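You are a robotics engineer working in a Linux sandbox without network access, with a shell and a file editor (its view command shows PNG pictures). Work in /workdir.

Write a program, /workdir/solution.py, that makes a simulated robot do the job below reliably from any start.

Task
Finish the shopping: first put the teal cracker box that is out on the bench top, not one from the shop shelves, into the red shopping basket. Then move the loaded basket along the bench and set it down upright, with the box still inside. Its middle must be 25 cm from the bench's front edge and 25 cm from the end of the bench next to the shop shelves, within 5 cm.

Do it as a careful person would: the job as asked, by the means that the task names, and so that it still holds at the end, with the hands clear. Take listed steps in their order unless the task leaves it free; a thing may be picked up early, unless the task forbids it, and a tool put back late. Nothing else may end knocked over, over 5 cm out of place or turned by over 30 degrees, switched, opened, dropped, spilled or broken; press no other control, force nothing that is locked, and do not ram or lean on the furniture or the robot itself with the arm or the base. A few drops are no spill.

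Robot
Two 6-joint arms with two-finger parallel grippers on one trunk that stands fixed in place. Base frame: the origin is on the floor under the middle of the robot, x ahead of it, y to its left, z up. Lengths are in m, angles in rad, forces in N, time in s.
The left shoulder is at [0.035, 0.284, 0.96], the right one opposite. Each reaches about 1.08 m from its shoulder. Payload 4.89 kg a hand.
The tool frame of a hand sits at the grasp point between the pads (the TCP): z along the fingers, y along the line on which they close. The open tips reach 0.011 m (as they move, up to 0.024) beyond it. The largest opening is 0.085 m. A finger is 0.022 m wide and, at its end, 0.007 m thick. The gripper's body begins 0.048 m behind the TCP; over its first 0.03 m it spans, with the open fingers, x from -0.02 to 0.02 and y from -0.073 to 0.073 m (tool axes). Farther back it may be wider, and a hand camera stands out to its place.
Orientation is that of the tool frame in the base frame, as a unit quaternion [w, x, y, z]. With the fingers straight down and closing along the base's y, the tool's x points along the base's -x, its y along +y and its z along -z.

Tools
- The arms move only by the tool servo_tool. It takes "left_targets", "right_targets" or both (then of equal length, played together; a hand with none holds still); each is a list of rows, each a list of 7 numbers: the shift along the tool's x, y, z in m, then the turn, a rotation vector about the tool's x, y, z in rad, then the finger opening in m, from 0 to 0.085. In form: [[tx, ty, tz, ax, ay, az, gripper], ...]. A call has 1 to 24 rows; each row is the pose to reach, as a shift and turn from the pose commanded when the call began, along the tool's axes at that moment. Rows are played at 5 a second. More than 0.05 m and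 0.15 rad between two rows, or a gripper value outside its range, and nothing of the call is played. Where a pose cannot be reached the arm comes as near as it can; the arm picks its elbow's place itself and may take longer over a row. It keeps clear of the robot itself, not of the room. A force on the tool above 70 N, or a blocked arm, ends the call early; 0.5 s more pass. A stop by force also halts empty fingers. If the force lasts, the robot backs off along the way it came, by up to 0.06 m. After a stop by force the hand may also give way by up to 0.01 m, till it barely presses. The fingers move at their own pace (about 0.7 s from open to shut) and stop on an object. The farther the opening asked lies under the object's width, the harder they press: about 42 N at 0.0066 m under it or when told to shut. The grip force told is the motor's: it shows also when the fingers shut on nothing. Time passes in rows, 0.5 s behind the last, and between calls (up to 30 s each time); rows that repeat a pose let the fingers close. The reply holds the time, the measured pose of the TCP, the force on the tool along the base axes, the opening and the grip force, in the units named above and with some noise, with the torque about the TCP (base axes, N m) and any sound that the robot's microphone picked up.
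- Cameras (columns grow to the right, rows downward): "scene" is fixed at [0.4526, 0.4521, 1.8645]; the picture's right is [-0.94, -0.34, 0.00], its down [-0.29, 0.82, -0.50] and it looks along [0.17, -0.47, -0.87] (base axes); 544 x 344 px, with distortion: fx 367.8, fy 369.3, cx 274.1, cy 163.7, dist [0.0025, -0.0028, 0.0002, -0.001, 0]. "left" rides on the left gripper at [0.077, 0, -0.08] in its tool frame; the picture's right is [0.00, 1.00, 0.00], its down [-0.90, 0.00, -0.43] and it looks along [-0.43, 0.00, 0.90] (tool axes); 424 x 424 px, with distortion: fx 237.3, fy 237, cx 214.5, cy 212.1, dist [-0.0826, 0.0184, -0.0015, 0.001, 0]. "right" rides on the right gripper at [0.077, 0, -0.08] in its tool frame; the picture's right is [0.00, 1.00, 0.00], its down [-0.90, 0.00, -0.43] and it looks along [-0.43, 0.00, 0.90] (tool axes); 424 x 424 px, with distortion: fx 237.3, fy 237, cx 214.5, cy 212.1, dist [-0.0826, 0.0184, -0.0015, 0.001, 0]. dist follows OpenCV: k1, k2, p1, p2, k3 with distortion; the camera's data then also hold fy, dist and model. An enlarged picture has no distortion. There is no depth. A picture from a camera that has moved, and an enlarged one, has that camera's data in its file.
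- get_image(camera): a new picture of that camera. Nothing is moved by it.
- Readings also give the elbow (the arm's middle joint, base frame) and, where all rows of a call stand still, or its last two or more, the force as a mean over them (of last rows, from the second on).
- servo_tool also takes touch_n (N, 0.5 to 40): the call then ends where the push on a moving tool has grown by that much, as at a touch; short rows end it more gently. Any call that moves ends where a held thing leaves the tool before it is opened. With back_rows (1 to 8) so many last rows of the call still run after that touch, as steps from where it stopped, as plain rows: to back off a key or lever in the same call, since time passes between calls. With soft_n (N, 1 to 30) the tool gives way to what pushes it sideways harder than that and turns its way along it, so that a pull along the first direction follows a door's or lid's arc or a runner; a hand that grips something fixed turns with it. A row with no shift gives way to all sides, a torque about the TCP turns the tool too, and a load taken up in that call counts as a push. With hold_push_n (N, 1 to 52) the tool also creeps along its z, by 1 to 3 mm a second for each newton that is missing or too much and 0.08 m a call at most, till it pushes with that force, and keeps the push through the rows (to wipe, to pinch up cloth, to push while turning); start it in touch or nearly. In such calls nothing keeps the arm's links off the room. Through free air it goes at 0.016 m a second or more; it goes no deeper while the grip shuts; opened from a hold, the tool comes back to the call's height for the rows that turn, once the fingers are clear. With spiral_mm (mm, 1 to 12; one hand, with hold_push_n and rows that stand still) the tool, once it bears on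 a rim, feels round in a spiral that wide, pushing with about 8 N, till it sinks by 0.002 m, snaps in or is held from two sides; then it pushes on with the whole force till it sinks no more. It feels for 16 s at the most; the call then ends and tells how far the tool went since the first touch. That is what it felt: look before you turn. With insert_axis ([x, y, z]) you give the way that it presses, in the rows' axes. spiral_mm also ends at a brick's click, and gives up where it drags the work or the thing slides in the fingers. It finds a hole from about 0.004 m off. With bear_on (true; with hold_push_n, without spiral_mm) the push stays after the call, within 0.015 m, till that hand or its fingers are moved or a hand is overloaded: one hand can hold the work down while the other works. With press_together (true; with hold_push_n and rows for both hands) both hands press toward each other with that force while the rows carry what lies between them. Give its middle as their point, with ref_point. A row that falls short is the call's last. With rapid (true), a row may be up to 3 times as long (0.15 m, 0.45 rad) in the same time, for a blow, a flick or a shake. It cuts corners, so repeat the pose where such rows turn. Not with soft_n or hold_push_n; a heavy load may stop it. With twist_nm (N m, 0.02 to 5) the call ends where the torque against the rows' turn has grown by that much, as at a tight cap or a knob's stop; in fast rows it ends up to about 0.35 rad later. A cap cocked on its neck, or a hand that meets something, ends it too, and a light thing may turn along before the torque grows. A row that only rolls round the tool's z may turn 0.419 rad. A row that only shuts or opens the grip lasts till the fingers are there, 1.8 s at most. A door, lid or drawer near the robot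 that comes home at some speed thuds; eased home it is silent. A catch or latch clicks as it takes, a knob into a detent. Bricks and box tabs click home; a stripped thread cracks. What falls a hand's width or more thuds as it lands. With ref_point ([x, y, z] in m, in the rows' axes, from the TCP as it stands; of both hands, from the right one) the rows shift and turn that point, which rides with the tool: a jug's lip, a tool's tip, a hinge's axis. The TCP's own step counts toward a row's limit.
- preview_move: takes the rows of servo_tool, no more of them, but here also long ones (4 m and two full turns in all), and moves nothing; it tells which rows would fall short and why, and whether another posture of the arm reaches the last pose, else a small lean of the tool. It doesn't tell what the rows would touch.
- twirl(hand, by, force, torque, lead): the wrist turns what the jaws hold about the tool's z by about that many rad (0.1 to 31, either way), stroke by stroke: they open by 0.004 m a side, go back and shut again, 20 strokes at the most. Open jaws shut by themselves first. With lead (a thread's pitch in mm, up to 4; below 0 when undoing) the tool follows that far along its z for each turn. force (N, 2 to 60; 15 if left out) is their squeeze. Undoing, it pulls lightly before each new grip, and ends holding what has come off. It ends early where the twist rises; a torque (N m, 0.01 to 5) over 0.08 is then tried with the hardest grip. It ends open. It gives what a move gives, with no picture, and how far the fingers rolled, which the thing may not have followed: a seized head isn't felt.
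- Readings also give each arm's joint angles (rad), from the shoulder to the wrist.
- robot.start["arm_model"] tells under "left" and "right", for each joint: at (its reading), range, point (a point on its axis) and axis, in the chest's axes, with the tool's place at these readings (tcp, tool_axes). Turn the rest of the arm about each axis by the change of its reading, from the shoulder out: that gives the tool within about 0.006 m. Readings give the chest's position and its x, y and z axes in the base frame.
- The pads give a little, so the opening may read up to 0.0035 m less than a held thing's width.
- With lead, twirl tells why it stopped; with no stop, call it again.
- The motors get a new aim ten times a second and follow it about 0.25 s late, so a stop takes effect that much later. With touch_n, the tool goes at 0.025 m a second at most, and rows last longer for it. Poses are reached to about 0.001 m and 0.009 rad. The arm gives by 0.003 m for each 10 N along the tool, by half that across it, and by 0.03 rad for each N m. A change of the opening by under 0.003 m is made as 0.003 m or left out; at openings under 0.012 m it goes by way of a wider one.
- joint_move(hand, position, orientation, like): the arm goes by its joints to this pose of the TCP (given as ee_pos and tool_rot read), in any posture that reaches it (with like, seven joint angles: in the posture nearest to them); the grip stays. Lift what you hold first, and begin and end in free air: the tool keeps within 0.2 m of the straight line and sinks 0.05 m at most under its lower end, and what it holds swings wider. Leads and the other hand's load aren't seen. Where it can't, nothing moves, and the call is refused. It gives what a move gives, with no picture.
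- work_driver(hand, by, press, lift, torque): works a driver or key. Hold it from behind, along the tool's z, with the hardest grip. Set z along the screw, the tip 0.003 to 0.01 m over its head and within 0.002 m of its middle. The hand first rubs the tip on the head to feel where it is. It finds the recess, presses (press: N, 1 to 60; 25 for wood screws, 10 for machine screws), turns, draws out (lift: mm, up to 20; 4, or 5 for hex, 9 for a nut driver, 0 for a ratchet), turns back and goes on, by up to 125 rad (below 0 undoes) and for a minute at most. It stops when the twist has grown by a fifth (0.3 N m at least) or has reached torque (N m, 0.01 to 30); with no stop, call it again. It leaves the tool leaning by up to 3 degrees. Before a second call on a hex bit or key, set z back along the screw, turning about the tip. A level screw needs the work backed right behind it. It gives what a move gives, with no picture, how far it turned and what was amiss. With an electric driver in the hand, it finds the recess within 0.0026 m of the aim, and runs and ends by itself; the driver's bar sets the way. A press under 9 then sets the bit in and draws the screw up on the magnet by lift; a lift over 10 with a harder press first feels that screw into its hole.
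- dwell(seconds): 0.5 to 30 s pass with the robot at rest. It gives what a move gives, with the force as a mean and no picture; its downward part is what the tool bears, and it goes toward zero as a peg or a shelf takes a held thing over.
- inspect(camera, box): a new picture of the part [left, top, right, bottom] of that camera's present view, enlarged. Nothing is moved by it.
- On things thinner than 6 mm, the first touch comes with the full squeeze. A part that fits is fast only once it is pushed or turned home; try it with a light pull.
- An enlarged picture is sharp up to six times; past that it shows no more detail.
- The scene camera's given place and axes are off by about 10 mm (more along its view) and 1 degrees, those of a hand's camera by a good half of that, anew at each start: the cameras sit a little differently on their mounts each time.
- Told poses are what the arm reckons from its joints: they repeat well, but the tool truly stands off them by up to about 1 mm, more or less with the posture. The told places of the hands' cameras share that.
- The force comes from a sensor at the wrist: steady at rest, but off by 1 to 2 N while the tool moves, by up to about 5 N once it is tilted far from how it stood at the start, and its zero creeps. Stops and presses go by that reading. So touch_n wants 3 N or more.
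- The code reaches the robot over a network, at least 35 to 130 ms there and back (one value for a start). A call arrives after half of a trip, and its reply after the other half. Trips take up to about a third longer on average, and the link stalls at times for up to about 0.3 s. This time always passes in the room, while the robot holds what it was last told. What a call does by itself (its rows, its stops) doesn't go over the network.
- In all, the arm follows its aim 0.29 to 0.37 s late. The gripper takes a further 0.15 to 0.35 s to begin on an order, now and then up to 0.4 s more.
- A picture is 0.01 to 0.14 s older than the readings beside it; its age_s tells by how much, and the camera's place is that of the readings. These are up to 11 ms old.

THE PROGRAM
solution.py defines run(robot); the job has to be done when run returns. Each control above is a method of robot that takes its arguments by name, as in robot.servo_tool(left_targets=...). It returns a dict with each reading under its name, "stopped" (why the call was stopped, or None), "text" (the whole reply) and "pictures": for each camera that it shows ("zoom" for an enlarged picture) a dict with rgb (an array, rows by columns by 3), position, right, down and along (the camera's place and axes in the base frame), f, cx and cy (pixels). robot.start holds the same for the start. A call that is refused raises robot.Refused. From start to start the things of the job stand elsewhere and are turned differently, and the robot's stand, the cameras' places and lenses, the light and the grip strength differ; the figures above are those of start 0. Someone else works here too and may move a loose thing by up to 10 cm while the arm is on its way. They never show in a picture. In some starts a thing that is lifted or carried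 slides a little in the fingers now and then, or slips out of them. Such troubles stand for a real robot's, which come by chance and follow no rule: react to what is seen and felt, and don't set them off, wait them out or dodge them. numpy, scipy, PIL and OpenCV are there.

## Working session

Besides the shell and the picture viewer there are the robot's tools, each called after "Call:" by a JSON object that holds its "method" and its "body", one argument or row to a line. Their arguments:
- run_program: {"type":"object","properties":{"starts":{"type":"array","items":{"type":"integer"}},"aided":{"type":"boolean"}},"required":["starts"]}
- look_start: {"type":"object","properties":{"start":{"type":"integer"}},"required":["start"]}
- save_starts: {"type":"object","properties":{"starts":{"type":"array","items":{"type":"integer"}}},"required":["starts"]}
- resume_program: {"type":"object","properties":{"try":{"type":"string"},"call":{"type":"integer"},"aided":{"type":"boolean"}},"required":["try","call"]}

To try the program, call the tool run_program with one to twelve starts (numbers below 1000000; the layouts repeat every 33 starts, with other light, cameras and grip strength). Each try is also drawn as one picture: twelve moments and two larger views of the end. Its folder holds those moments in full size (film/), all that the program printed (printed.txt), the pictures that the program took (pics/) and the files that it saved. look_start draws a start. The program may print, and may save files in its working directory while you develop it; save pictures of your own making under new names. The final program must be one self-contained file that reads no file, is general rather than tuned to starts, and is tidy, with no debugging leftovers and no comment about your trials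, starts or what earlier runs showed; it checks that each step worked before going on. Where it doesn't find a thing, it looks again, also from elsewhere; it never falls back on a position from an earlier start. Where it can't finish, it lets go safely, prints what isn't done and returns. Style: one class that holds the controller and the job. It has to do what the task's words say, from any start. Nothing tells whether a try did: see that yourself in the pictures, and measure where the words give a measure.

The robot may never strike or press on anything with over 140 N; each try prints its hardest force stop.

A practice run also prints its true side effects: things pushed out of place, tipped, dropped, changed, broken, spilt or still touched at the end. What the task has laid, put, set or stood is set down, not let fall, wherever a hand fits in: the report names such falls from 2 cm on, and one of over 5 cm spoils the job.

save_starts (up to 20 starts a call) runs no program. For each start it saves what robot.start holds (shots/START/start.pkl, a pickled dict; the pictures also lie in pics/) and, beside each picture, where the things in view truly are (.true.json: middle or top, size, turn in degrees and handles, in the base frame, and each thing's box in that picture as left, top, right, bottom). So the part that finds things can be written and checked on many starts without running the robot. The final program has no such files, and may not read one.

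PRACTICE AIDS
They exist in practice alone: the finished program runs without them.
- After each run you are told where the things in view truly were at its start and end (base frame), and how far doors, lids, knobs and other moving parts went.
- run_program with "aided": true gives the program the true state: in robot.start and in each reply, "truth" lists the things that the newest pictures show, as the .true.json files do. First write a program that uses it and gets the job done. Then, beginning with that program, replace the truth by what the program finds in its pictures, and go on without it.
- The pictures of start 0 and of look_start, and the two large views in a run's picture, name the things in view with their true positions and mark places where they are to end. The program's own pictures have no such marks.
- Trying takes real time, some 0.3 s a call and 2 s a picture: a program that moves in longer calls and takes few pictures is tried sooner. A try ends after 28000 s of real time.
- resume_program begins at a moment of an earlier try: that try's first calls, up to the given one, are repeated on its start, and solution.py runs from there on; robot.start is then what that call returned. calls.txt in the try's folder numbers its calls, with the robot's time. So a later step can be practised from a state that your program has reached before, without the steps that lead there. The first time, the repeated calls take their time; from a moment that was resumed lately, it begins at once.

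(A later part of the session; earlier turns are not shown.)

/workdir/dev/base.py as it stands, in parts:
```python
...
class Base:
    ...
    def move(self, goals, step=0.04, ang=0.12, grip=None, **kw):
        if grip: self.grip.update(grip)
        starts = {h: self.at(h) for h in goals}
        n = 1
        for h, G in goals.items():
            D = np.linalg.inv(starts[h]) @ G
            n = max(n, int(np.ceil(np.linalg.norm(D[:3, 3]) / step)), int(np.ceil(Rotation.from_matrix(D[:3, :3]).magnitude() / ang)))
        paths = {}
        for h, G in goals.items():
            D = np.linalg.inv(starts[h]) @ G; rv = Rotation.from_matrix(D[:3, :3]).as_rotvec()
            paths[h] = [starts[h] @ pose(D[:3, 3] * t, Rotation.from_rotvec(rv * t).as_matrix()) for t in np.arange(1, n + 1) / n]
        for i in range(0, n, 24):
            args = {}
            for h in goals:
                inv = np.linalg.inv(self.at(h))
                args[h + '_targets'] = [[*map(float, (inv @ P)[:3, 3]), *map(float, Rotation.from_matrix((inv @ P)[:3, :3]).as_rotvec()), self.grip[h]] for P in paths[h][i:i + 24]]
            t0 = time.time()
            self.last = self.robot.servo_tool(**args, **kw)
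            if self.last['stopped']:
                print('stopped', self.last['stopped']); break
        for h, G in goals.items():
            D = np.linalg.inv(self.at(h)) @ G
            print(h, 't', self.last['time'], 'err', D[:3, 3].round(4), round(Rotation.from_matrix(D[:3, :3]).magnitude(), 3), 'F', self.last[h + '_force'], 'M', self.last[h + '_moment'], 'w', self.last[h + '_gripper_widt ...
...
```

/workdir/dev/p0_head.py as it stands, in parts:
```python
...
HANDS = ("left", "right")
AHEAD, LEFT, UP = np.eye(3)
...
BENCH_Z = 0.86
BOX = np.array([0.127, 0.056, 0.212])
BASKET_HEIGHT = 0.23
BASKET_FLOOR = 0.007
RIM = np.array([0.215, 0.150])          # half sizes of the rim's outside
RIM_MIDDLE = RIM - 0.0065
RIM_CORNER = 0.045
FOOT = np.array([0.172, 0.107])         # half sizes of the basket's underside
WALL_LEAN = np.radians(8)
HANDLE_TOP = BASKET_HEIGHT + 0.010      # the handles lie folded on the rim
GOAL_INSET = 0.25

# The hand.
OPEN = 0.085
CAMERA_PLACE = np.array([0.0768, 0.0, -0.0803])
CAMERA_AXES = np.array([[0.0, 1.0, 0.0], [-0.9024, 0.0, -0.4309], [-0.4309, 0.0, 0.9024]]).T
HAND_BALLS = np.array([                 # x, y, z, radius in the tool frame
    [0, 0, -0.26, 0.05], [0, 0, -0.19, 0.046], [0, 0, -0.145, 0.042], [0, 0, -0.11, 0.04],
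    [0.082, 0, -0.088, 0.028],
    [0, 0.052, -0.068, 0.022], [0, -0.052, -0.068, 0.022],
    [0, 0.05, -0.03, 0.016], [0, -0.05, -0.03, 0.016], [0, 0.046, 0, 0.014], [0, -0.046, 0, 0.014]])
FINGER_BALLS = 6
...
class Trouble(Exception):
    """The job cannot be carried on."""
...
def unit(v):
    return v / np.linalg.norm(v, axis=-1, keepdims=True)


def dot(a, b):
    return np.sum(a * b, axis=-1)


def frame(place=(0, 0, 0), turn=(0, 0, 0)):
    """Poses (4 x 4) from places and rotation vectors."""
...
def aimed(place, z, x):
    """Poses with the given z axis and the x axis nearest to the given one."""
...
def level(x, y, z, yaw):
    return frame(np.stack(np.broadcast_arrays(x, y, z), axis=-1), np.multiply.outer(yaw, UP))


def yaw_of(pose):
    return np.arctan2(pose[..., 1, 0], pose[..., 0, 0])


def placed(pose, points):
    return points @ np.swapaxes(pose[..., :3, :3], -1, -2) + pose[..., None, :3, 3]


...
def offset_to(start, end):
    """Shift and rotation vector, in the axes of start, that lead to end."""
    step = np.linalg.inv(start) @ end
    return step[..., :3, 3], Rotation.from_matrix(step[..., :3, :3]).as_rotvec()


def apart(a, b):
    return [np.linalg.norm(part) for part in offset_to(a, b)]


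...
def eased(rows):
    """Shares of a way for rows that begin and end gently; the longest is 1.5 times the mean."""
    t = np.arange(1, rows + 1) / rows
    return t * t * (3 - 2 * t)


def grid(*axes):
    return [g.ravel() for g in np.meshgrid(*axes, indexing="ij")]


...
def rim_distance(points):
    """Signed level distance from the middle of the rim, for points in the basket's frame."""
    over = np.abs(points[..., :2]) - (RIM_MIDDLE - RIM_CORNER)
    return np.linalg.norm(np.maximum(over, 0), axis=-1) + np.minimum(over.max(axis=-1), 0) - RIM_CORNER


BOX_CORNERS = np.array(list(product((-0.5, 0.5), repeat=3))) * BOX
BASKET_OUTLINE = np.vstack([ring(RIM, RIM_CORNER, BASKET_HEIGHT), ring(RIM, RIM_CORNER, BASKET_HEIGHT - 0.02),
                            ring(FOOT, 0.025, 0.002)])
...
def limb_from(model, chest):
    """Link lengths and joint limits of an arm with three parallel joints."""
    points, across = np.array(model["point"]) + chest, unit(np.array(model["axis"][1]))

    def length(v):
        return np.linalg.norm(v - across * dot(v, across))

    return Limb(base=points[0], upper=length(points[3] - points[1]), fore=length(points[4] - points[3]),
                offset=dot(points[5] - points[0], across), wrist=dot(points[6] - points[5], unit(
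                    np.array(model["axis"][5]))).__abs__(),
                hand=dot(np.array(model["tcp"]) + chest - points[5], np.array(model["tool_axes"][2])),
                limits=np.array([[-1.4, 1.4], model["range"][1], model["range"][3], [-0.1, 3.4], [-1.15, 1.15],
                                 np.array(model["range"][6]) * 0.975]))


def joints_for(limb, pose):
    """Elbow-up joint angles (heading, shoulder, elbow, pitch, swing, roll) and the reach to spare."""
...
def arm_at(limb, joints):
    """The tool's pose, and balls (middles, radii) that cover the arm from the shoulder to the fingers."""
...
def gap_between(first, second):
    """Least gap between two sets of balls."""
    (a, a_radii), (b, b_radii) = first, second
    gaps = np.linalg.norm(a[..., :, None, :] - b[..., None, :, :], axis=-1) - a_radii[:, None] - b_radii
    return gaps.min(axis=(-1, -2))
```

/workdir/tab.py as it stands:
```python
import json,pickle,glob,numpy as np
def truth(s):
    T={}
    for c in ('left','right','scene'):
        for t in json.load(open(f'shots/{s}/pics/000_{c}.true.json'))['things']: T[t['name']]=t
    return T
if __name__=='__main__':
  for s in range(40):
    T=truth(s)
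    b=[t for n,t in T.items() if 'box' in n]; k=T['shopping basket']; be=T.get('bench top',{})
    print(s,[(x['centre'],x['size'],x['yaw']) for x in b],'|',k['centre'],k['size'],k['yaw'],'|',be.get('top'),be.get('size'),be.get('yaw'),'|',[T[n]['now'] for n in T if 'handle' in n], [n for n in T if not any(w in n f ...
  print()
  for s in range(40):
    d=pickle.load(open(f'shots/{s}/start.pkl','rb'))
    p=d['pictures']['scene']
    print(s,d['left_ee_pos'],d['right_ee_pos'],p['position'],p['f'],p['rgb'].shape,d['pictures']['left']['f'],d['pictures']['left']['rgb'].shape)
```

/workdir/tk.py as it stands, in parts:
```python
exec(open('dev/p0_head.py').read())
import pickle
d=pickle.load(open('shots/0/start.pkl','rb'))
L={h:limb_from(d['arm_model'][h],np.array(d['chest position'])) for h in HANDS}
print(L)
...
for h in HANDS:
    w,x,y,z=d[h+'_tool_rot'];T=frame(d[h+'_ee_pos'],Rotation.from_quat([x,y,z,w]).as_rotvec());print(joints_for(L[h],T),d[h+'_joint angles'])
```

```bash
cd /workdir; python - <<'E'
s=open('dev/p0_head.py').read()
s=s.replace('''                offset=dot(points[5] - points[0], across), wrist=dot(points[6] - points[5], unit(
                    np.array(model["axis"][5]))).__abs__(),
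''','''                offset=dot(points[5] - points[0], across), wrist=abs(dot(points[6] - points[5], model["axis"][5])),
''')
s=s.replace('''GOAL_INSET = 0.25
''','''GOAL_INSET = 0.25

# Room that the arms leave to the furniture, measured from the bench's front corner at the shelves.
CLUTTER_HEIGHT = 0.19
SHELVES_FROM = (0.27, 0.135)
TILL_FROM = (0.52, -0.72, 0.40)
''')
open('dev/p0_head.py','w').write(s)
E
cat > dev/p2_ctrl.py <<'E'

class Shopper:
    """Controller of the two arms, and the job."""

    def __init__(self, robot):
        self.robot = robot
        self.reading = robot.start
        chest = np.array(robot.start["chest position"])
        self.limb = {hand: limb_from(robot.start["arm_model"][hand], chest) for hand in HANDS}
        self.aim = {hand: self.measured(hand) for hand in HANDS}
        self.home = dict(self.aim)
        self.opening = dict.fromkeys(HANDS, OPEN)
        self.mount = {hand: np.zeros(3) for hand in HANDS}
        self.corner = None
        self.basket = None
        self.box = None

    # ------------------------------------------------------------ moving

    def measured(self, hand):
        w, x, y, z = self.reading[hand + "_tool_rot"]
        return frame(self.reading[hand + "_ee_pos"], Rotation.from_quat([x, y, z, w]).as_rotvec())

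    def play(self, paths, **options):
        """Run the hands through their poses, one to a row. False if a call was stopped."""
        for first in range(0, len(next(iter(paths.values()))), 24):
            part = {hand: path[first:first + 24] for hand, path in paths.items()}
            rows = {hand + "_targets": [[*shift, *turn, self.opening[hand]] for shift, turn in
                                        zip(*(v.tolist() for v in offset_to(self.aim[hand], path)))]
                    for hand, path in part.items()}
            self.reading = self.robot.servo_tool(**rows, **options)
            stopped = bool(self.reading["stopped"])
            for hand, path in part.items():
                self.aim[hand] = self.measured(hand) if stopped else path[-1]
            if stopped:
                return False
        return True

    def sweep(self, paths, step=0.045, **options):
        """Follow finely drawn paths together, starting and ending gently."""
        paces = [np.maximum(np.linalg.norm(shift, axis=-1) / step, np.linalg.norm(turn, axis=-1) / (3 * step))
                 for shift, turn in (offset_to(path[:-1], path[1:]) for path in paths.values())]
        way = np.concatenate([[0], np.cumsum(np.max(paces, axis=0) + 1e-9)])
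        at = np.interp(eased(int(1.5 * way[-1]) + 1) * way[-1], way, np.arange(len(way)))
        before = np.minimum(at.astype(int), len(way) - 2)
        share = (at - before)[:, None]
        rows = {}
        for hand, path in paths.items():
            shift, turn = offset_to(path[before], path[before + 1])
            rows[hand] = path[before] @ frame(shift * share, turn * share)
        return self.play(rows, **options)

    def line(self, goals, step=0.03, **options):
        return self.sweep({hand: np.array([self.aim[hand], goal]) for hand, goal in goals.items()}, step, **options)

    def set_fingers(self, hands, opening):
        for hand in hands:
            self.opening[hand] = opening
        self.play({hand: np.array([self.aim[hand]] * 3) for hand in hands})

    def rest(self, seconds=0.5):
        self.reading = self.robot.dwell(seconds=seconds)

    def route(self, goals):
        """Joint paths through free air to the goals, directly or by way of the home poses; None without one."""
        def through(stops):
            return np.concatenate([np.linspace(a, b, 30) for a, b in zip(stops, stops[1:])])

        now = {hand: joints_for(self.limb[hand], self.aim[hand])[0] for hand in HANDS}
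        ends = {hand: joints_for(self.limb[hand], goals.get(hand, self.aim[hand]))[0] for hand in HANDS}
        for way in ("direct", "high", "home"):
            paths = {}
            for hand in HANDS:
                middle = (now[hand] + ends[hand]) / 2
                if hand in goals and way == "high":
                    middle[1] -= 0.2
                if hand in goals and way == "home":
                    middle[:5] = joints_for(self.limb[hand], self.home[hand])[0][:5]
                paths[hand] = through([now[hand], middle, ends[hand]])
            arms = {hand: arm_at(self.limb[hand], paths[hand]) for hand in HANDS}
            gaps = [self.clearance(*arms[hand][1:]) for hand in goals]
            gaps.append(gap_between(arms["left"][1:], arms["right"][1:]) - 0.015)
            if all(gap.min() > min(0.02, gap[0] - 0.003, gap[-1] - 0.003) for gap in gaps):
                return {hand: arms[hand][0] for hand in goals}
        return None

    def travel(self, goals):
        """Bring empty hands to the goals; if they are in each other's way, both go home first."""
        paths = self.route(goals)
        if paths is None:
            for hand in HANDS + HANDS:
                back = self.route({hand: self.home[hand]})
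                if back is not None and apart(self.aim[hand], self.home[hand])[0] > 0.01:
                    self.sweep(back)
            paths = self.route(goals)
        if paths is None:
            raise Trouble("no free way for the arms")
        if not self.sweep(paths):
            raise Trouble("an arm was stopped on its way")

    # ------------------------------------------------------------ planning

    def clearance(self, middles, radii, basket=None):
        """Least gap between an arm's balls and the furniture, the things on the bench and the basket."""
        gaps = [middles[..., 2] - BENCH_Z - CLUTTER_HEIGHT]
        if self.corner is not None:
            x, y, z = np.moveaxis(placed(np.linalg.inv(self.corner), middles), -1, 0)
            gaps.append(np.maximum(SHELVES_FROM[0] - x, SHELVES_FROM[1] - y))
            gaps.append(np.maximum.reduce([TILL_FROM[0] - x, y - TILL_FROM[1], z - TILL_FROM[2]]))
        basket = self.basket if basket is None else basket
        if basket is not None:
            inside = placed(np.linalg.inv(basket), middles)
            gaps.append(np.hypot(rim_distance(inside), np.maximum(inside[..., 2] - HANDLE_TOP + 0.006, 0)) - 0.006)
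        return (np.min(gaps, axis=0) - radii).min(axis=-1)

    def strain(self, hand, paths, spared=0, basket=None):
        """How near paths (..., poses, 4, 4) come to the arm's limits; inf beyond them. Also the arm's balls.

        The last `spared` balls, those of the fingers, may touch things.
        """
        joints, spare = joints_for(self.limb[hand], paths)
        _, middles, radii = arm_at(self.limb[hand], joints)
        count = len(radii) - spared
        gap = self.clearance(middles[..., :count, :], radii[:count], basket)
        cost = (15 * np.maximum(0.06 - spare, 0) + 15 * np.maximum(0.025 - gap, 0)
                + np.maximum(np.abs(joints[..., 4]) - 0.7, 0) + np.maximum(np.abs(joints[..., 5]) - 2.7, 0))
        cost = np.where((spare > 0.008) & (gap > 0), cost, np.inf).max(axis=-1)
        wraps = np.any(np.abs(np.diff(joints[..., 5], axis=-1)) > np.pi, axis=-1)
        return np.where(wraps, np.inf, cost), (middles, radii)

    def balls(self, hand, poses):
        return arm_at(self.limb[hand], joints_for(self.limb[hand], poses)[0])[1:]

    def view_pose(self, hand, target, distance, avoid=None, skip=None):
        """A pose from which the hand's camera looks down on target, with the fingers out of the way."""
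        tilt, side, roll = grid(np.radians([8, 20, 32, 44]), np.radians(np.arange(0, 360, 30)),
                                np.radians(np.arange(0, 360, 30)))
        sight = np.stack([np.sin(tilt) * np.cos(side), np.sin(tilt) * np.sin(side), -np.cos(tilt)], axis=-1)
        eyes = aimed(target - distance * sight, sight, np.stack([np.cos(roll), np.sin(roll), 0 * roll], axis=-1))
        camera = frame(CAMERA_PLACE)
        camera[:3, :3] = CAMERA_AXES
        poses = eyes @ frame(turn=-0.24 * AHEAD) @ np.linalg.inv(camera)
        cost, (middles, radii) = self.strain(hand, poses[:, None])
        other = HANDS[1 - HANDS.index(hand)]
        others, other_radii = self.balls(other, self.aim[other][None] if avoid is None else avoid)
        gap = gap_between((middles[:, 0], radii), (others.reshape(-1, 3), np.tile(other_radii, len(others))))
        moves = joints_for(self.limb[hand], poses)[0] - joints_for(self.limb[hand], self.aim[hand])[0]
        cost = cost + 1.5 * tilt**2 + 0.08 * np.abs(moves).sum(axis=-1) + 5 * np.maximum(0.12 - gap, 0)
        cost[(gap < 0.04) | (poses[:, 2, 3] < BENCH_Z + HANDLE_TOP + 0.06)] = np.inf
        if skip is not None:
            cost[np.linalg.norm(poses[:, :3, 3] - skip, axis=-1) < 0.12] = np.inf
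        return poses[np.argmin(cost)] if np.isfinite(cost.min()) else None

    def plan_lift(self, box, grip):
        """Poses of the box from where it stands to above the rim's height, drawing in if the reach asks for it."""
        t = np.linspace(0, 1, 7)
        draw, side = grid([0, 0.04, 0.08, 0.12, 0.17, 0.22], np.radians([180, 155, 205]))
        rise = BENCH_Z + HANDLE_TOP + 0.035 + BOX[2] / 2 - box[2, 3]
        shifts = np.stack([np.outer(draw * np.cos(side), t**2), np.outer(draw * np.sin(side), t**2),
                           np.outer(0 * draw + rise, t)], axis=-1)
        paths = frame(shifts) @ box
        cost = self.strain("right", paths @ grip, FINGER_BALLS)[0] + 4 * draw
        corners = placed(np.linalg.inv(self.basket) @ paths[:, :-1], BOX_CORNERS)
        gap = rim_distance(corners).min(axis=-1)
        cost[gap.min(axis=-1) < min(0.025, gap[0, 0] - 0.002)] = np.inf
        return paths[np.argmin(cost)], cost.min()

    def plan_drop(self, box, grip):
        """For a box held up at `box`: its pose over the basket, its pose on the basket's floor, and the cost."""
        turns = np.radians(np.arange(-180, 181, 15))
        yaws = yaw_of(box) + turns - yaw_of(self.basket)
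        extent = np.stack([np.abs(np.cos(yaws)), np.abs(np.sin(yaws))], axis=-1)
        extent = (extent * BOX[0] + extent[:, ::-1] * BOX[1]) / 2
        shares = np.stack(grid(*[[0, -0.5, 0.5, -1, 1]] * 2), axis=-1)
        spots, costs = [], []
        for room, height, weight in ((RIM - 0.055, box[2, 3] - BENCH_Z, 2),
                                     (FOOT - 0.03, BASKET_FLOOR + BOX[2] / 2, 8)):
            xy = (room - extent)[:, None] * shares
            poses = self.basket @ level(xy[..., 0], xy[..., 1], height, yaws[:, None])
            cost = self.strain("right", (poses @ grip)[:, :, None])[0] if height > BASKET_HEIGHT else \
                self.strain("right", (poses @ grip)[:, :, None], FINGER_BALLS)[0]
            cost = cost + weight * np.linalg.norm(xy, axis=-1)
            spots.append(poses[np.arange(len(turns)), np.argmin(cost, axis=1)])
            costs.append(cost.min(axis=1))
        over, down = spots
        t = np.linspace(0, 1, 13)
        across = level(*np.moveaxis(box[:3, 3] + (over[:, None, :3, 3] - box[:3, 3]) * t[:, None], -1, 0),
                       yaw_of(box) + np.outer(turns, t))
        paths = np.concatenate([across, down[:, None]], axis=1)
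        cost = sum(costs) + self.strain("right", paths @ grip, FINGER_BALLS)[0] + 0.06 * np.abs(turns)
        best = np.argmin(cost)
        return across[best], down[best], cost[best]

    def plan_box_grip(self):
        """The tool's pose in the box's frame: across its top, leaning as much as the reach asks for."""
        best = (np.inf, None, None)
        for side, lean in product((1, -1), np.radians([0, 15, 25, 35, 45])):
            grip = pinch(UP * BOX[2] / 2, -UP, side * AHEAD, lean, 0.005)
            approach = self.box @ grip @ frame(np.outer([-HOVER, 0], UP))
            lift, cost = self.plan_lift(self.box, grip)
            cost += self.strain("right", approach, FINGER_BALLS)[0] + 0.6 * lean**2
            if cost < best[0]:
                across, down, drop_cost = self.plan_drop(lift[-1], grip)
                if cost + drop_cost < best[0]:
                    best = (cost + drop_cost, grip, np.array([across[6], across[-1], down]) @ grip)
        if best[1] is None:
            raise Trouble("the box and the basket are not both within reach")
        return best[1:]

    def carry_path(self, turn, shares):
        """Poses of the basket from where it stands to the goal; it turns only once it is out in the open."""
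        start, goal = self.basket[:3, 3], placed(self.corner, np.array([[GOAL_INSET, -GOAL_INSET, 0]]))[0]
        return level(start[0] + (goal[0] - start[0]) * np.minimum(2 * shares, 1),
                     start[1] + (goal[1] - start[1]) * shares, BENCH_Z,
                     yaw_of(self.basket) + turn * np.clip(1.5 * shares - 0.5, 0, 1))

    def plan_carry(self):
        """Two grips on the rim (in the basket's frame) with the load's middle between them, and the basket's turn."""
        box = np.linalg.inv(self.basket) @ self.box
        balance = BOX_SHARE * box[:2, 3]
        angles = np.radians(np.arange(0, 360, 5))
        rays = np.stack([np.cos(angles), np.sin(angles)], axis=-1) + 1e-9
        runs = (RIM_MIDDLE - np.sign(rays) * balance) / np.abs(rays)
        spots = balance + rays * runs.min(axis=-1, keepdims=True)
        outward = np.eye(3)[np.argmin(runs, axis=-1)] * np.sign(np.pad(rays, ((0, 0), (0, 1))))
        along = np.cross(UP, outward)
        spots = np.column_stack([spots, np.full(len(spots), BASKET_HEIGHT)])
        from_corner = np.abs(along[:, :2]) @ RIM_MIDDLE - np.abs(dot(spots, along))
        from_box = np.linalg.norm(np.maximum(np.abs(placed(np.linalg.inv(box), spots)) - BOX / 2, 0), axis=-1)
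        usable = (from_corner > RIM_CORNER + 0.008) & (from_box > 0.05)
        sides, leans = grid([1, -1], np.radians([0, 15, 25, 35, 42]))
        down = -np.cos(WALL_LEAN) * UP - np.sin(WALL_LEAN) * outward
        grips = pinch(spots[:, None], down[:, None], along[:, None] * sides[:, None], leans,
                      HANDLE_TOP - BASKET_HEIGHT + 0.005)
        best = (np.inf, None, None)
        for turn in np.radians([0, 15, -15, 30, -30, 45, -45, 65, -65, 90, -90]):
            base_cost = 0.7 * abs(turn)
            if base_cost > best[0]:
                break
            baskets = self.carry_path(turn, np.array([0, 0, 0.25, 0.5, 0.75, 1, 1]))
            baskets[2:-2, 2, 3] += CARRY_HEIGHT
            backs = frame(np.outer([-HOVER, 0, 0, 0, 0, 0, -HOVER], UP))
            costs, arms = {}, {}
            for hand in HANDS:
                cost, arms[hand] = self.strain(hand, baskets @ grips[usable][:, :, None] @ backs, FINGER_BALLS, baskets)
                costs[hand] = np.full(grips.shape[:2], np.inf)
                costs[hand][usable] = cost + 0.8 * leans**2
            opposite = (np.arange(len(angles)) + len(angles) // 2) % len(angles)
            pairs = costs["right"][:, :, None] + costs["left"][opposite][:, None, :] + base_cost
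            index = np.cumsum(usable) - 1
            for spot, right, left in zip(*np.unravel_index(np.argsort(pairs, axis=None)[:300], pairs.shape)):
                if pairs[spot, right, left] >= best[0]:
                    break
                gap = gap_between((arms["right"][0][index[spot], right], arms["right"][1]),
                                  (arms["left"][0][index[opposite[spot]], left], arms["left"][1])).min()
                cost = pairs[spot, right, left] + 10 * max(0.08 - gap, 0)
                if gap > 0.03 and cost < best[0]:
                    best = (cost, {"right": grips[spot, right], "left": grips[opposite[spot], left]}, turn)
        if best[1] is None:
            raise Trouble("the hands cannot carry the basket from where it stands")
        return best[1:]

E
python - <<'E'
s=open('/workdir/dev/p0_head.py').read()
s=s.replace('''OPEN = 0.085
''','''OPEN = 0.085
HOVER = 0.09                            # a hand waits this far back from a grip
''').replace('''GOAL_INSET = 0.25
''','''GOAL_INSET = 0.25
CARRY_HEIGHT = 0.018
BOX_SHARE = 0.25                        # of the loaded basket's weight
''')
s=s.replace('''BOX_CORNERS =''','''def pinch(top, down, along, lean, margin):
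    """Grips on an edge at `top`, leaning along it with the camera uppermost, as deep as the palm allows."""
    cos, sin = np.cos(lean)[..., None], np.sin(lean)[..., None]
    depth = np.minimum(0.048 * cos - 0.02 * sin - margin, 0.032)
    return aimed(top + depth * down, cos * down + sin * along, cos * along - sin * down)


BOX_CORNERS =''')
open('/workdir/dev/p0_head.py','w').write(s)
E
cat > tplan.py <<'E'
import sys,time,pickle
exec(open('dev/p0_head.py').read()+open('dev/p2_ctrl.py').read())
from tab import truth
class Rb: pass
def setup(s,rng=None):
    r=Rb(); r.start=pickle.load(open(f'shots/{s}/start.pkl','rb')); S=Shopper(r); T=truth(s)
    b=T.get('bench top',{'top':{15:[.861,-.275],17:[.811,-.325],23:[.861,-.275],24:[.861,-.325]}.get(s)})['top']
    S.corner=level(b[0]-.401,b[1]+.975,.86,0.)
    k=T['shopping basket'];S.basket=level(*k['centre'][:2],.86,np.radians(k['yaw']))
    k=T['butter cracker box'];S.box=level(*k['centre'],np.radians(k['yaw']))
    return S
if __name__=='__main__':
  for s in range(33):
    S=setup(s);t=time.time()
    try:
        grip,way=S.plan_box_grip();lift,c1=S.plan_lift(S.box,grip);ac,dn,c2=S.plan_drop(lift[-1],grip)
        t1=time.time()-t
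        rel=lambda P:(np.linalg.inv(S.basket)@P)[:2,3].round(3)
        o=f"lean {np.degrees(np.arccos(-grip[2,2])):.0f} draw {np.linalg.norm(lift[-1][:2,3]-lift[0][:2,3]):.2f} c {c1:.2f} {c2:.2f} over {rel(ac[-1])} down {rel(dn)} turn {np.degrees(np.unwrap(yaw_of(ac))[-1]-yaw_of(ac[0])):.0f} t {t1:.1f}"
        S.box=dn;t=time.time();g,turn=S.plan_carry()
        B=S.carry_path(turn,np.linspace(0,1,9))
        o+=f" | turn {np.degrees(turn):.0f} "+' '.join(f"{h[0]} {g[h][:2,3].round(2)} {np.degrees(np.arccos(-g[h][2,2])):.0f} sp {joints_for(S.limb[h],B@g[h])[1].min():.3f}" for h in HANDS)+f" gap {gap_between(S.balls('left',B@g['left']),S.balls('right',B@g['right'])).min():.2f} t {time.time()-t:.1f}"
        print(s,o)
    except Trouble as e: print(s,e)
E
python tplan.py
```

```text
0 lean 45 draw 0.00 c 0.00 0.62 over [-0.045  0.041] down [-0.  0.] turn 30 t 0.2 | turn 0 l [ 0.2  -0.04] 8 sp 0.114 r [-0.21  0.04] 26 sp 0.119 gap 0.27 t 0.4
1 the hands cannot carry the basket from where it stands
2 the hands cannot carry the basket from where it stands
3 lean 35 draw 0.00 c 0.00 0.10 over [0.    0.026] down [0. 0.] turn -15 t 0.2 | turn 15 l [-0.12 -0.14] 8 sp 0.110 r [0.12 0.14] 26 sp 0.121 gap 0.13 t 0.5
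4 the hands cannot carry the basket from where it stands
5 the hands cannot carry the basket from where it stands
6 lean 25 draw 0.00 c 0.00 0.02 over [ 0. -0.] down [0. 0.] turn -15 t 0.1 | turn 15 l [0.12 0.14] 8 sp 0.098 r [-0.12 -0.14] 26 sp 0.094 gap 0.21 t 0.6
7 lean 35 draw 0.00 c 0.00 0.44 over [-0.045  0.049] down [-0.  0.] turn 30 t 0.2 | turn 0 l [ 0.2  -0.06] 8 sp 0.113 r [-0.21  0.06] 26 sp 0.088 gap 0.13 t 0.5
8 the box and the basket are not both within reach
9 the hands cannot carry the basket from where it stands
10 the hands cannot carry the basket from where it stands
11 the hands cannot carry the basket from where it stands
12 lean 15 draw 0.00 c 0.00 0.03 over [-0.    -0.017] down [-0.  0.] turn 0 t 0.1 | turn 15 l [-0.14  0.14] 17 sp 0.112 r [ 0.14 -0.14] 17 sp 0.085 gap 0.23 t 0.5
13 the hands cannot carry the basket from where it stands
14 the hands cannot carry the basket from where it stands
15 the hands cannot carry the basket from where it stands
16 the hands cannot carry the basket from where it stands
17 lean 35 draw 0.00 c 0.00 0.02 over [0. 0.] down [0. 0.] turn 15 t 0.1 | turn 15 l [-0.12 -0.14] 8 sp 0.114 r [0.12 0.14] 26 sp 0.121 gap 0.13 t 0.5
18 the hands cannot carry the basket from where it stands
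19 the hands cannot carry the basket from where it stands
20 the hands cannot carry the basket from where it stands
21 lean 15 draw 0.00 c 0.00 0.03 over [ 0. -0.] down [ 0. -0.] turn -30 t 0.1 | turn 0 l [-0.2   0.08] 8 sp 0.150 r [ 0.2  -0.08] 8 sp 0.095 gap 0.27 t 0.2
22 lean 45 draw 0.12 c 0.71 0.92 over [-0.047  0.058] down [0. 0.] turn -30 t 0.2 | turn 15 l [ 0.21 -0.08] 26 sp 0.123 r [-0.21  0.08] 36 sp 0.104 gap 0.19 t 0.7
23 the hands cannot carry the basket from where it stands
24 the hands cannot carry the basket from where it stands
25 lean 35 draw 0.00 c 0.04 0.58 over [ 0.045 -0.047] down [-0.  0.] turn -45 t 0.2 | turn 0 l [-0.21  0.06] 26 sp 0.130 r [ 0.21 -0.06] 26 sp 0.090 gap 0.13 t 0.7
26 the hands cannot carry the basket from where it stands
27 the hands cannot carry the basket from where it stands
28 the hands cannot carry the basket from where it stands
29 the hands cannot carry the basket from where it stands
30 lean 0 draw 0.00 c 0.00 0.12 over [-0.052  0.026] down [0. 0.] turn 0 t 0.1 | turn 30 l [ 0.14 -0.14] 17 sp 0.090 r [-0.14  0.14] 26 sp 0.086 gap 0.25 t 0.6
31 the hands cannot carry the basket from where it stands
32 lean 25 draw 0.00 c 0.00 0.18 over [-0.065  0.015] down [0. 0.] turn 30 t 0.2 | turn 0 l [ 0.2  -0.08] 8 sp 0.147 r [-0.2   0.08] 17 sp 0.106 gap 0.24 t 0.2
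```

```bash
cd /workdir; python - <<'E'
s=open('dev/p2_ctrl.py').read()
s=s.replace('''        gaps = [middles[..., 2] - BENCH_Z - CLUTTER_HEIGHT]
''','''        gaps = [np.maximum(middles[..., 2] - BENCH_Z - CLUTTER_HEIGHT, CLUTTER_FROM - middles[..., 0])]
''')
open('dev/p2_ctrl.py','w').write(s)
s=open('dev/p0_head.py').read()
s=s.replace('''CLUTTER_HEIGHT = 0.19
''','''CLUTTER_HEIGHT = 0.19
CLUTTER_FROM = 0.40
''')
open('dev/p0_head.py','w').write(s)
E
python tplan.py
```

```text
0 lean 35 draw 0.00 c 0.00 0.41 over [-0.094  0.032] down [-0.  0.] turn 15 t 0.2 | turn 0 l [ 0.2  -0.04] 8 sp 0.114 r [-0.2   0.04] 17 sp 0.089 gap 0.29 t 0.2
1 lean 25 draw 0.00 c 0.00 0.14 over [0. 0.] down [0. 0.] turn -90 t 0.1 | turn 0 l [0.01 0.14] 43 sp 0.053 r [-0.01 -0.14] 43 sp 0.012 gap 0.08 t 0.8
2 the hands cannot carry the basket from where it stands
3 lean 35 draw 0.00 c 0.00 0.10 over [0.    0.026] down [0. 0.] turn -15 t 0.2 | turn 0 l [-0.05 -0.14] 8 sp 0.149 r [0.05 0.14] 26 sp 0.071 gap 0.12 t 0.2
4 lean 35 draw 0.00 c 0.00 0.15 over [ 0.047 -0.031] down [0. 0.] turn 0 t 0.2 | turn 0 l [-0.2   0.04] 8 sp 0.113 r [ 0.21 -0.04] 26 sp 0.047 gap 0.22 t 0.3
5 lean 45 draw 0.00 c 0.14 0.52 over [ 0.092 -0.034] down [0. 0.] turn 45 t 0.2 | turn 0 l [-0.2  -0.04] 8 sp 0.055 r [0.21 0.04] 43 sp 0.018 gap 0.22 t 0.8
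6 lean 25 draw 0.00 c 0.00 0.02 over [ 0. -0.] down [0. 0.] turn -15 t 0.1 | turn 0 l [0.08 0.14] 8 sp 0.104 r [-0.08 -0.14] 26 sp 0.068 gap 0.15 t 0.3
7 lean 35 draw 0.00 c 0.00 0.16 over [-0.045  0.049] down [-0.  0.] turn 30 t 0.2 | turn 0 l [ 0.2  -0.02] 8 sp 0.142 r [-0.21  0.02] 26 sp 0.071 gap 0.17 t 0.2
8 lean 35 draw 0.17 c 0.92 0.41 over [0.102 0.026] down [ 0. -0.] turn -30 t 0.1 | turn 0 l [-0.01 -0.14] 8 sp 0.089 r [0.01 0.14] 43 sp 0.032 gap 0.16 t 0.6
9 lean 35 draw 0.00 c 0.26 0.78 over [ 0.094 -0.062] down [0. 0.] turn 60 t 0.2 | turn 15 l [-0.2   0.08] 17 sp 0.083 r [ 0.21 -0.08] 36 sp 0.067 gap 0.16 t 0.5
10 lean 35 draw 0.00 c 0.00 0.03 over [-0.  0.] down [0. 0.] turn -30 t 0.2 | turn 15 l [ 0.2  -0.06] 8 sp 0.098 r [-0.21  0.06] 43 sp 0.060 gap 0.26 t 0.6
11 lean 25 draw 0.00 c 0.00 0.14 over [-0.046  0.   ] down [0. 0.] turn 45 t 0.2 | turn 45 l [0.21 0.08] 43 sp 0.037 r [-0.21 -0.08] 36 sp 0.063 gap 0.13 t 0.8
12 lean 15 draw 0.00 c 0.00 0.03 over [-0.    -0.017] down [-0.  0.] turn 0 t 0.1 | turn 15 l [-0.14  0.14] 17 sp 0.112 r [ 0.14 -0.14] 17 sp 0.085 gap 0.23 t 0.2
13 lean 25 draw 0.12 c 0.68 1.26 over [-0.121 -0.028] down [0. 0.] turn -90 t 0.1 | turn 15 l [0.12 0.14] 17 sp 0.077 r [-0.12 -0.14] 26 sp 0.062 gap 0.14 t 0.5
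14 lean 35 draw 0.00 c 0.00 0.23 over [0.104 0.013] down [0. 0.] turn 15 t 0.2 | turn 0 l [-0.05 -0.14] 8 sp 0.108 r [0.05 0.14] 36 sp 0.069 gap 0.13 t 0.3
15 lean 35 draw 0.00 c 0.00 0.27 over [0.093 0.056] down [0. 0.] turn 45 t 0.1 | turn 15 l [-0.08 -0.14] 8 sp 0.107 r [0.08 0.14] 36 sp 0.058 gap 0.17 t 0.5
16 lean 15 draw 0.12 c 0.48 0.31 over [0.093 0.017] down [0. 0.] turn -120 t 0.1 | turn -65 l [ 0.08 -0.14] 8 sp 0.071 r [-0.08  0.14] 8 sp 0.040 gap 0.17 t 0.8
17 lean 35 draw 0.00 c 0.00 0.02 over [0. 0.] down [0. 0.] turn 15 t 0.1 | turn 0 l [-0.07 -0.14] 8 sp 0.139 r [0.07 0.14] 26 sp 0.078 gap 0.10 t 0.2
18 lean 35 draw 0.00 c 0.00 0.23 over [-0.091  0.039] down [0. 0.] turn -15 t 0.2 | turn 0 l [ 0.2  -0.02] 8 sp 0.113 r [-0.21  0.02] 36 sp 0.060 gap 0.28 t 0.3
19 the hands cannot carry the basket from where it stands
20 lean 25 draw 0.00 c 0.00 0.22 over [0.095 0.   ] down [-0.  0.] turn -30 t 0.2 | turn 15 l [-0.21 -0.02] 36 sp 0.037 r [0.21 0.02] 26 sp 0.076 gap 0.10 t 0.7
21 lean 15 draw 0.00 c 0.00 0.03 over [ 0. -0.] down [ 0. -0.] turn -30 t 0.1 | turn 0 l [-0.2   0.08] 8 sp 0.150 r [ 0.2  -0.08] 8 sp 0.095 gap 0.27 t 0.1
22 lean 35 draw 0.17 c 0.68 0.49 over [-0.093  0.058] down [0. 0.] turn -30 t 0.2 | turn 0 l [ 0.2  -0.02] 17 sp 0.095 r [-0.21  0.02] 36 sp 0.067 gap 0.15 t 0.3
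23 lean 15 draw 0.17 c 0.73 1.14 over [0.091 0.037] down [ 0. -0.] turn -135 t 0.1 | turn 65 l [-0.21 -0.08] 43 sp 0.037 r [0.21 0.08] 36 sp 0.020 gap 0.08 t 0.7
24 lean 25 draw 0.00 c 0.00 0.06 over [0.    0.027] down [ 0. -0.] turn 0 t 0.1 | turn 0 l [-0.04 -0.14] 8 sp 0.109 r [0.04 0.14] 36 sp 0.060 gap 0.13 t 0.3
25 lean 35 draw 0.00 c 0.04 0.24 over [ 0.045 -0.047] down [-0.  0.] turn -45 t 0.2 | turn 0 l [-0.2  -0.08] 8 sp 0.138 r [0.21 0.08] 36 sp 0.062 gap 0.23 t 0.2
26 lean 15 draw 0.00 c 0.02 0.32 over [-0.095  0.   ] down [-0.  0.] turn -105 t 0.1 | turn 45 l [0.21 0.08] 36 sp 0.065 r [-0.21 -0.08] 36 sp 0.063 gap 0.09 t 0.7
27 lean 25 draw 0.00 c 0.07 0.14 over [ 0. -0.] down [ 0. -0.] turn 60 t 0.2 | turn 0 l [ 0.2  -0.08] 8 sp 0.091 r [-0.2   0.08] 8 sp 0.070 gap 0.26 t 0.5
28 lean 35 draw 0.00 c 0.00 0.23 over [-0.091  0.04 ] down [-0.  0.] turn -30 t 0.2 | turn 0 l [0.2 0. ] 17 sp 0.122 r [-0.21  0.  ] 36 sp 0.062 gap 0.20 t 0.5
29 lean 15 draw 0.00 c 0.00 0.02 over [0. 0.] down [0. 0.] turn 15 t 0.1 | turn 0 l [ 0.2  -0.08] 8 sp 0.093 r [-0.2   0.08] 8 sp 0.070 gap 0.26 t 0.5
30 lean 0 draw 0.00 c 0.00 0.12 over [-0.052  0.026] down [0. 0.] turn 0 t 0.1 | turn 0 l [ 0.2  -0.08] 8 sp 0.124 r [-0.2   0.08] 8 sp 0.070 gap 0.22 t 0.3
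31 lean 35 draw 0.00 c 0.00 0.03 over [0. 0.] down [0. 0.] turn 30 t 0.2 | turn 15 l [0.05 0.14] 8 sp 0.079 r [-0.05 -0.14] 43 sp 0.060 gap 0.17 t 0.7
32 lean 25 draw 0.00 c 0.00 0.17 over [-0.065  0.015] down [0. 0.] turn 30 t 0.1 | turn 0 l [ 0.2  -0.08] 8 sp 0.147 r [-0.2   0.08] 17 sp 0.106 gap 0.24 t 0.2
```

```bash
cd /workdir; python - <<'E'
s=open('dev/p2_ctrl.py').read()
s=s.replace("np.radians([0, 15, 25, 35, 42])","np.radians([0, 15, 25, 35, 42, -15, -25, -35])")
s=s.replace("np.radians([0, 15, 25, 35, 45])","np.radians([0, 15, 25, 35, 45, -15])")
s=s.replace("cost + 0.8 * leans**2","cost + np.where(leans < 0, 1.3, 0.8) * leans**2")
open('dev/p2_ctrl.py','w').write(s)
s=open('dev/p0_head.py').read()
s=s.replace("0.02 * sin - margin","0.02 * np.abs(sin) - margin")
s=s.replace("    [0.082, 0, -0.088, 0.028],\n","    [0.05, 0, -0.098, 0.014], [0.082, 0, -0.088, 0.028],\n")
s=s.replace("* 0.975]","* 0.985]")
s=s.replace("leaning along it with the camera uppermost, as deep as the palm allows","leaning along it (above 0 the camera is uppermost), as deep as the palm allows")
open('dev/p0_head.py','w').write(s)
E
python tplan.py | cut -c1-230
cat > tplan2.py <<'E'
from tplan import *
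rng=np.random.default_rng(0);bad=0;n=0
for rep in range(3):
  for s in range(33):
    S=setup(s);front=S.corner[0,3]
    for _ in range(100):
        a=rng.uniform(0,6.28);D=frame([.1*np.cos(a),.1*np.sin(a),0])
        box,bas=(D@S.box,S.basket) if rep==0 else (S.box,D@S.basket)
        bas=bas@frame(turn=UP*rng.uniform(-.2,.2)) if rep else bas
        box=box@frame(turn=UP*rng.uniform(-3,3))
        c=placed(box,BOX_CORNERS);r=placed(bas,BASKET_OUTLINE)
        if rim_distance(placed(np.linalg.inv(bas),c)).min()>.03 and c[:,0].min()>front and c[:,0].max()<front+.44 and r[:,0].max()<front+.53 and r[-20:,0].min()>front: break
    else: continue
    S.box,S.basket=box,bas;n+=1
    try:
        grip,way=S.plan_box_grip();lift,c1=S.plan_lift(S.box,grip);ac,dn,c2=S.plan_drop(lift[-1],grip);S.box=dn;S.plan_carry()
    except Trouble as e: bad+=1;print(rep,s,e,box[:2,3].round(2),np.degrees(yaw_of(box)).round(),bas[:2,3].round(2),np.degrees(yaw_of(bas)).round())
print(bad,n)
E
python tplan2.py
```

```text
0 lean 35 draw 0.00 c 0.00 0.41 over [-0.094  0.032] down [-0.  0.] turn 15 t 0.2 | turn 0 l [ 0.2  -0.04] 8 sp 0.114 r [-0.2   0.04] 17 sp 0.089 gap 0.29 t 0.4
1 lean 25 draw 0.00 c 0.00 0.14 over [0. 0.] down [0. 0.] turn -90 t 0.1 | turn 0 l [-0.2   0.08] 8 sp 0.128 r [ 0.21 -0.08] 26 sp 0.056 gap 0.27 t 0.6
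2 lean 35 draw 0.00 c 0.00 0.02 over [ 0. -0.] down [ 0. -0.] turn -15 t 0.2 | turn 0 l [ 0.2  -0.02] 8 sp 0.105 r [-0.21  0.02] 43 sp 0.040 gap 0.25 t 1.1
3 lean 35 draw 0.00 c 0.00 0.10 over [0.    0.026] down [0. 0.] turn -15 t 0.2 | turn 0 l [-0.05 -0.14] 8 sp 0.149 r [0.05 0.14] 26 sp 0.071 gap 0.12 t 0.4
4 lean 35 draw 0.00 c 0.00 0.15 over [ 0.047 -0.031] down [0. 0.] turn 0 t 0.2 | turn 0 l [-0.2   0.04] 8 sp 0.113 r [ 0.21 -0.04] 26 sp 0.047 gap 0.22 t 0.6
5 lean 45 draw 0.00 c 0.14 0.52 over [ 0.092 -0.034] down [0. 0.] turn 45 t 0.2 | turn 0 l [-0.2  -0.02] 17 sp 0.105 r [0.21 0.02] 43 sp 0.028 gap 0.22 t 1.4
6 lean 25 draw 0.00 c 0.00 0.02 over [ 0. -0.] down [0. 0.] turn -15 t 0.2 | turn 15 l [0.14 0.14] 8 sp 0.077 r [-0.14 -0.14] 17 sp 0.077 gap 0.21 t 0.7
7 lean 35 draw 0.00 c 0.00 0.16 over [-0.045  0.049] down [-0.  0.] turn 30 t 0.2 | turn 0 l [ 0.2  -0.02] 8 sp 0.142 r [-0.21  0.02] 26 sp 0.071 gap 0.17 t 0.4
8 lean 35 draw 0.17 c 0.92 0.41 over [0.102 0.026] down [ 0. -0.] turn -30 t 0.2 | turn 0 l [-0.01 -0.14] 8 sp 0.089 r [0.01 0.14] 43 sp 0.032 gap 0.16 t 1.3
9 lean 35 draw 0.00 c 0.26 0.78 over [ 0.094 -0.062] down [0. 0.] turn 60 t 0.3 | turn 15 l [-0.2   0.08] 17 sp 0.083 r [ 0.21 -0.08] 36 sp 0.067 gap 0.16 t 0.9
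10 lean 35 draw 0.00 c 0.00 0.03 over [-0.  0.] down [0. 0.] turn -30 t 0.2 | turn 15 l [ 0.2  -0.06] 8 sp 0.098 r [-0.21  0.06] 43 sp 0.060 gap 0.26 t 1.2
11 lean 25 draw 0.00 c 0.00 0.14 over [-0.046  0.   ] down [0. 0.] turn 45 t 0.2 | turn 0 l [0.12 0.14] 8 sp 0.072 r [-0.12 -0.14] 17 sp 0.062 gap 0.20 t 0.8
12 lean 15 draw 0.00 c 0.00 0.02 over [-0.  0.] down [-0.  0.] turn -15 t 0.1 | turn 0 l [-0.2   0.08] 8 sp 0.157 r [ 0.2  -0.08] 17 sp 0.102 gap 0.26 t 0.3
13 lean 25 draw 0.12 c 0.68 1.26 over [-0.121 -0.028] down [0. 0.] turn -90 t 0.1 | turn 15 l [0.12 0.14] 17 sp 0.077 r [-0.12 -0.14] 26 sp 0.062 gap 0.14 t 0.9
14 lean 35 draw 0.00 c 0.00 0.23 over [0.104 0.013] down [0. 0.] turn 15 t 0.2 | turn 0 l [-0.05 -0.14] 8 sp 0.108 r [0.05 0.14] 36 sp 0.069 gap 0.13 t 0.6
15 lean 35 draw 0.00 c 0.00 0.27 over [0.093 0.056] down [0. 0.] turn 45 t 0.2 | turn 15 l [-0.08 -0.14] 8 sp 0.107 r [0.08 0.14] 36 sp 0.058 gap 0.17 t 1.0
16 lean 15 draw 0.00 c 0.00 0.21 over [0.094 0.03 ] down [0. 0.] turn 15 t 0.1 | turn 30 l [-0.14 -0.14] 26 sp 0.069 r [0.14 0.14] 17 sp 0.089 gap 0.24 t 1.2
17 lean 35 draw 0.00 c 0.00 0.02 over [0. 0.] down [0. 0.] turn 15 t 0.2 | turn 0 l [-0.07 -0.14] 8 sp 0.139 r [0.07 0.14] 26 sp 0.078 gap 0.10 t 0.4
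18 lean 35 draw 0.00 c 0.00 0.23 over [-0.091  0.039] down [0. 0.] turn -15 t 0.2 | turn 0 l [ 0.2  -0.02] 8 sp 0.113 r [-0.21  0.02] 36 sp 0.060 gap 0.28 t 0.6
19 lean 25 draw 0.00 c 0.00 0.13 over [0.045 0.   ] down [0. 0.] turn 30 t 0.2 | turn 15 l [-0.14 -0.14] 26 sp 0.068 r [0.14 0.14] 26 sp 0.101 gap 0.25 t 1.1
20 lean 25 draw 0.00 c 0.00 0.22 over [0.095 0.   ] down [-0.  0.] turn -30 t 0.2 | turn 0 l [-0.14 -0.14] 8 sp 0.085 r [0.14 0.14] 17 sp 0.079 gap 0.19 t 0.6
21 lean 15 draw 0.00 c 0.00 0.03 over [ 0. -0.] down [ 0. -0.] turn -30 t 0.1 | turn 0 l [-0.2   0.08] 8 sp 0.150 r [ 0.2  -0.08] 8 sp 0.095 gap 0.27 t 0.1
22 lean 35 draw 0.17 c 0.68 0.49 over [-0.093  0.058] down [0. 0.] turn -30 t 0.2 | turn 0 l [ 0.2  -0.02] 17 sp 0.095 r [-0.21  0.02] 36 sp 0.067 gap 0.15 t 0.7
23 lean 15 draw 0.00 c 0.00 0.73 over [0.095 0.064] down [ 0. -0.] turn 15 t 0.1 | turn 0 l [-0.12 -0.14] 8 sp 0.087 r [0.12 0.14] 26 sp 0.058 gap 0.15 t 0.9
24 lean 25 draw 0.00 c 0.00 0.06 over [0.    0.027] down [ 0. -0.] turn 0 t 0.2 | turn 0 l [-0.04 -0.14] 8 sp 0.109 r [0.04 0.14] 36 sp 0.060 gap 0.13 t 0.6
25 lean 35 draw 0.00 c 0.04 0.24 over [ 0.045 -0.047] down [-0.  0.] turn -45 t 0.2 | turn 0 l [-0.2  -0.08] 8 sp 0.138 r [0.21 0.08] 36 sp 0.062 gap 0.23 t 0.4
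26 lean 15 draw 0.00 c 0.00 0.20 over [-0.091 -0.039] down [-0.  0.] turn 0 t 0.2 | turn 0 l [0.12 0.14] 8 sp 0.103 r [-0.12 -0.14] 17 sp 0.061 gap 0.21 t 0.6
27 lean 15 draw 0.00 c 0.00 0.21 over [-0.053  0.026] down [ 0.    -0.004] turn 30 t 0.2 | turn 0 l [ 0.2  -0.08] 8 sp 0.090 r [-0.2   0.07] 17 sp 0.116 gap 0.24 t 0.4
28 lean 35 draw 0.00 c 0.00 0.23 over [-0.091  0.04 ] down [-0.  0.] turn -30 t 0.2 | turn 0 l [0.2 0. ] 17 sp 0.122 r [-0.21  0.  ] 36 sp 0.062 gap 0.20 t 0.8
29 lean 15 draw 0.00 c 0.00 0.01 over [0. 0.] down [0. 0.] turn 0 t 0.1 | turn 0 l [ 0.2  -0.08] 8 sp 0.093 r [-0.2   0.08] 17 sp 0.117 gap 0.24 t 0.3
30 lean 15 draw 0.00 c 0.00 0.04 over [0. 0.] down [0. 0.] turn 0 t 0.1 | turn 0 l [ 0.2  -0.08] 8 sp 0.124 r [-0.2   0.08] 17 sp 0.112 gap 0.20 t 0.3
31 lean 15 draw 0.00 c 0.00 0.20 over [-0.093 -0.033] down [0. 0.] turn 0 t 0.1 | turn 15 l [0.05 0.14] 8 sp 0.079 r [-0.05 -0.14] 43 sp 0.060 gap 0.17 t 1.0
32 lean 25 draw 0.00 c 0.00 0.17 over [-0.065  0.015] down [0. 0.] turn 30 t 0.2 | turn 0 l [ 0.2  -0.08] 8 sp 0.147 r [-0.2   0.08] 17 sp 0.106 gap 0.24 t 0.4
1 22 the box and the basket are not both within reach [ 0.78 -0.25] 176.0 [0.78 0.26] 68.0
2 22 the box and the basket are not both within reach [ 0.78 -0.25] -173.0 [0.69 0.25] 80.0
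2 97
```

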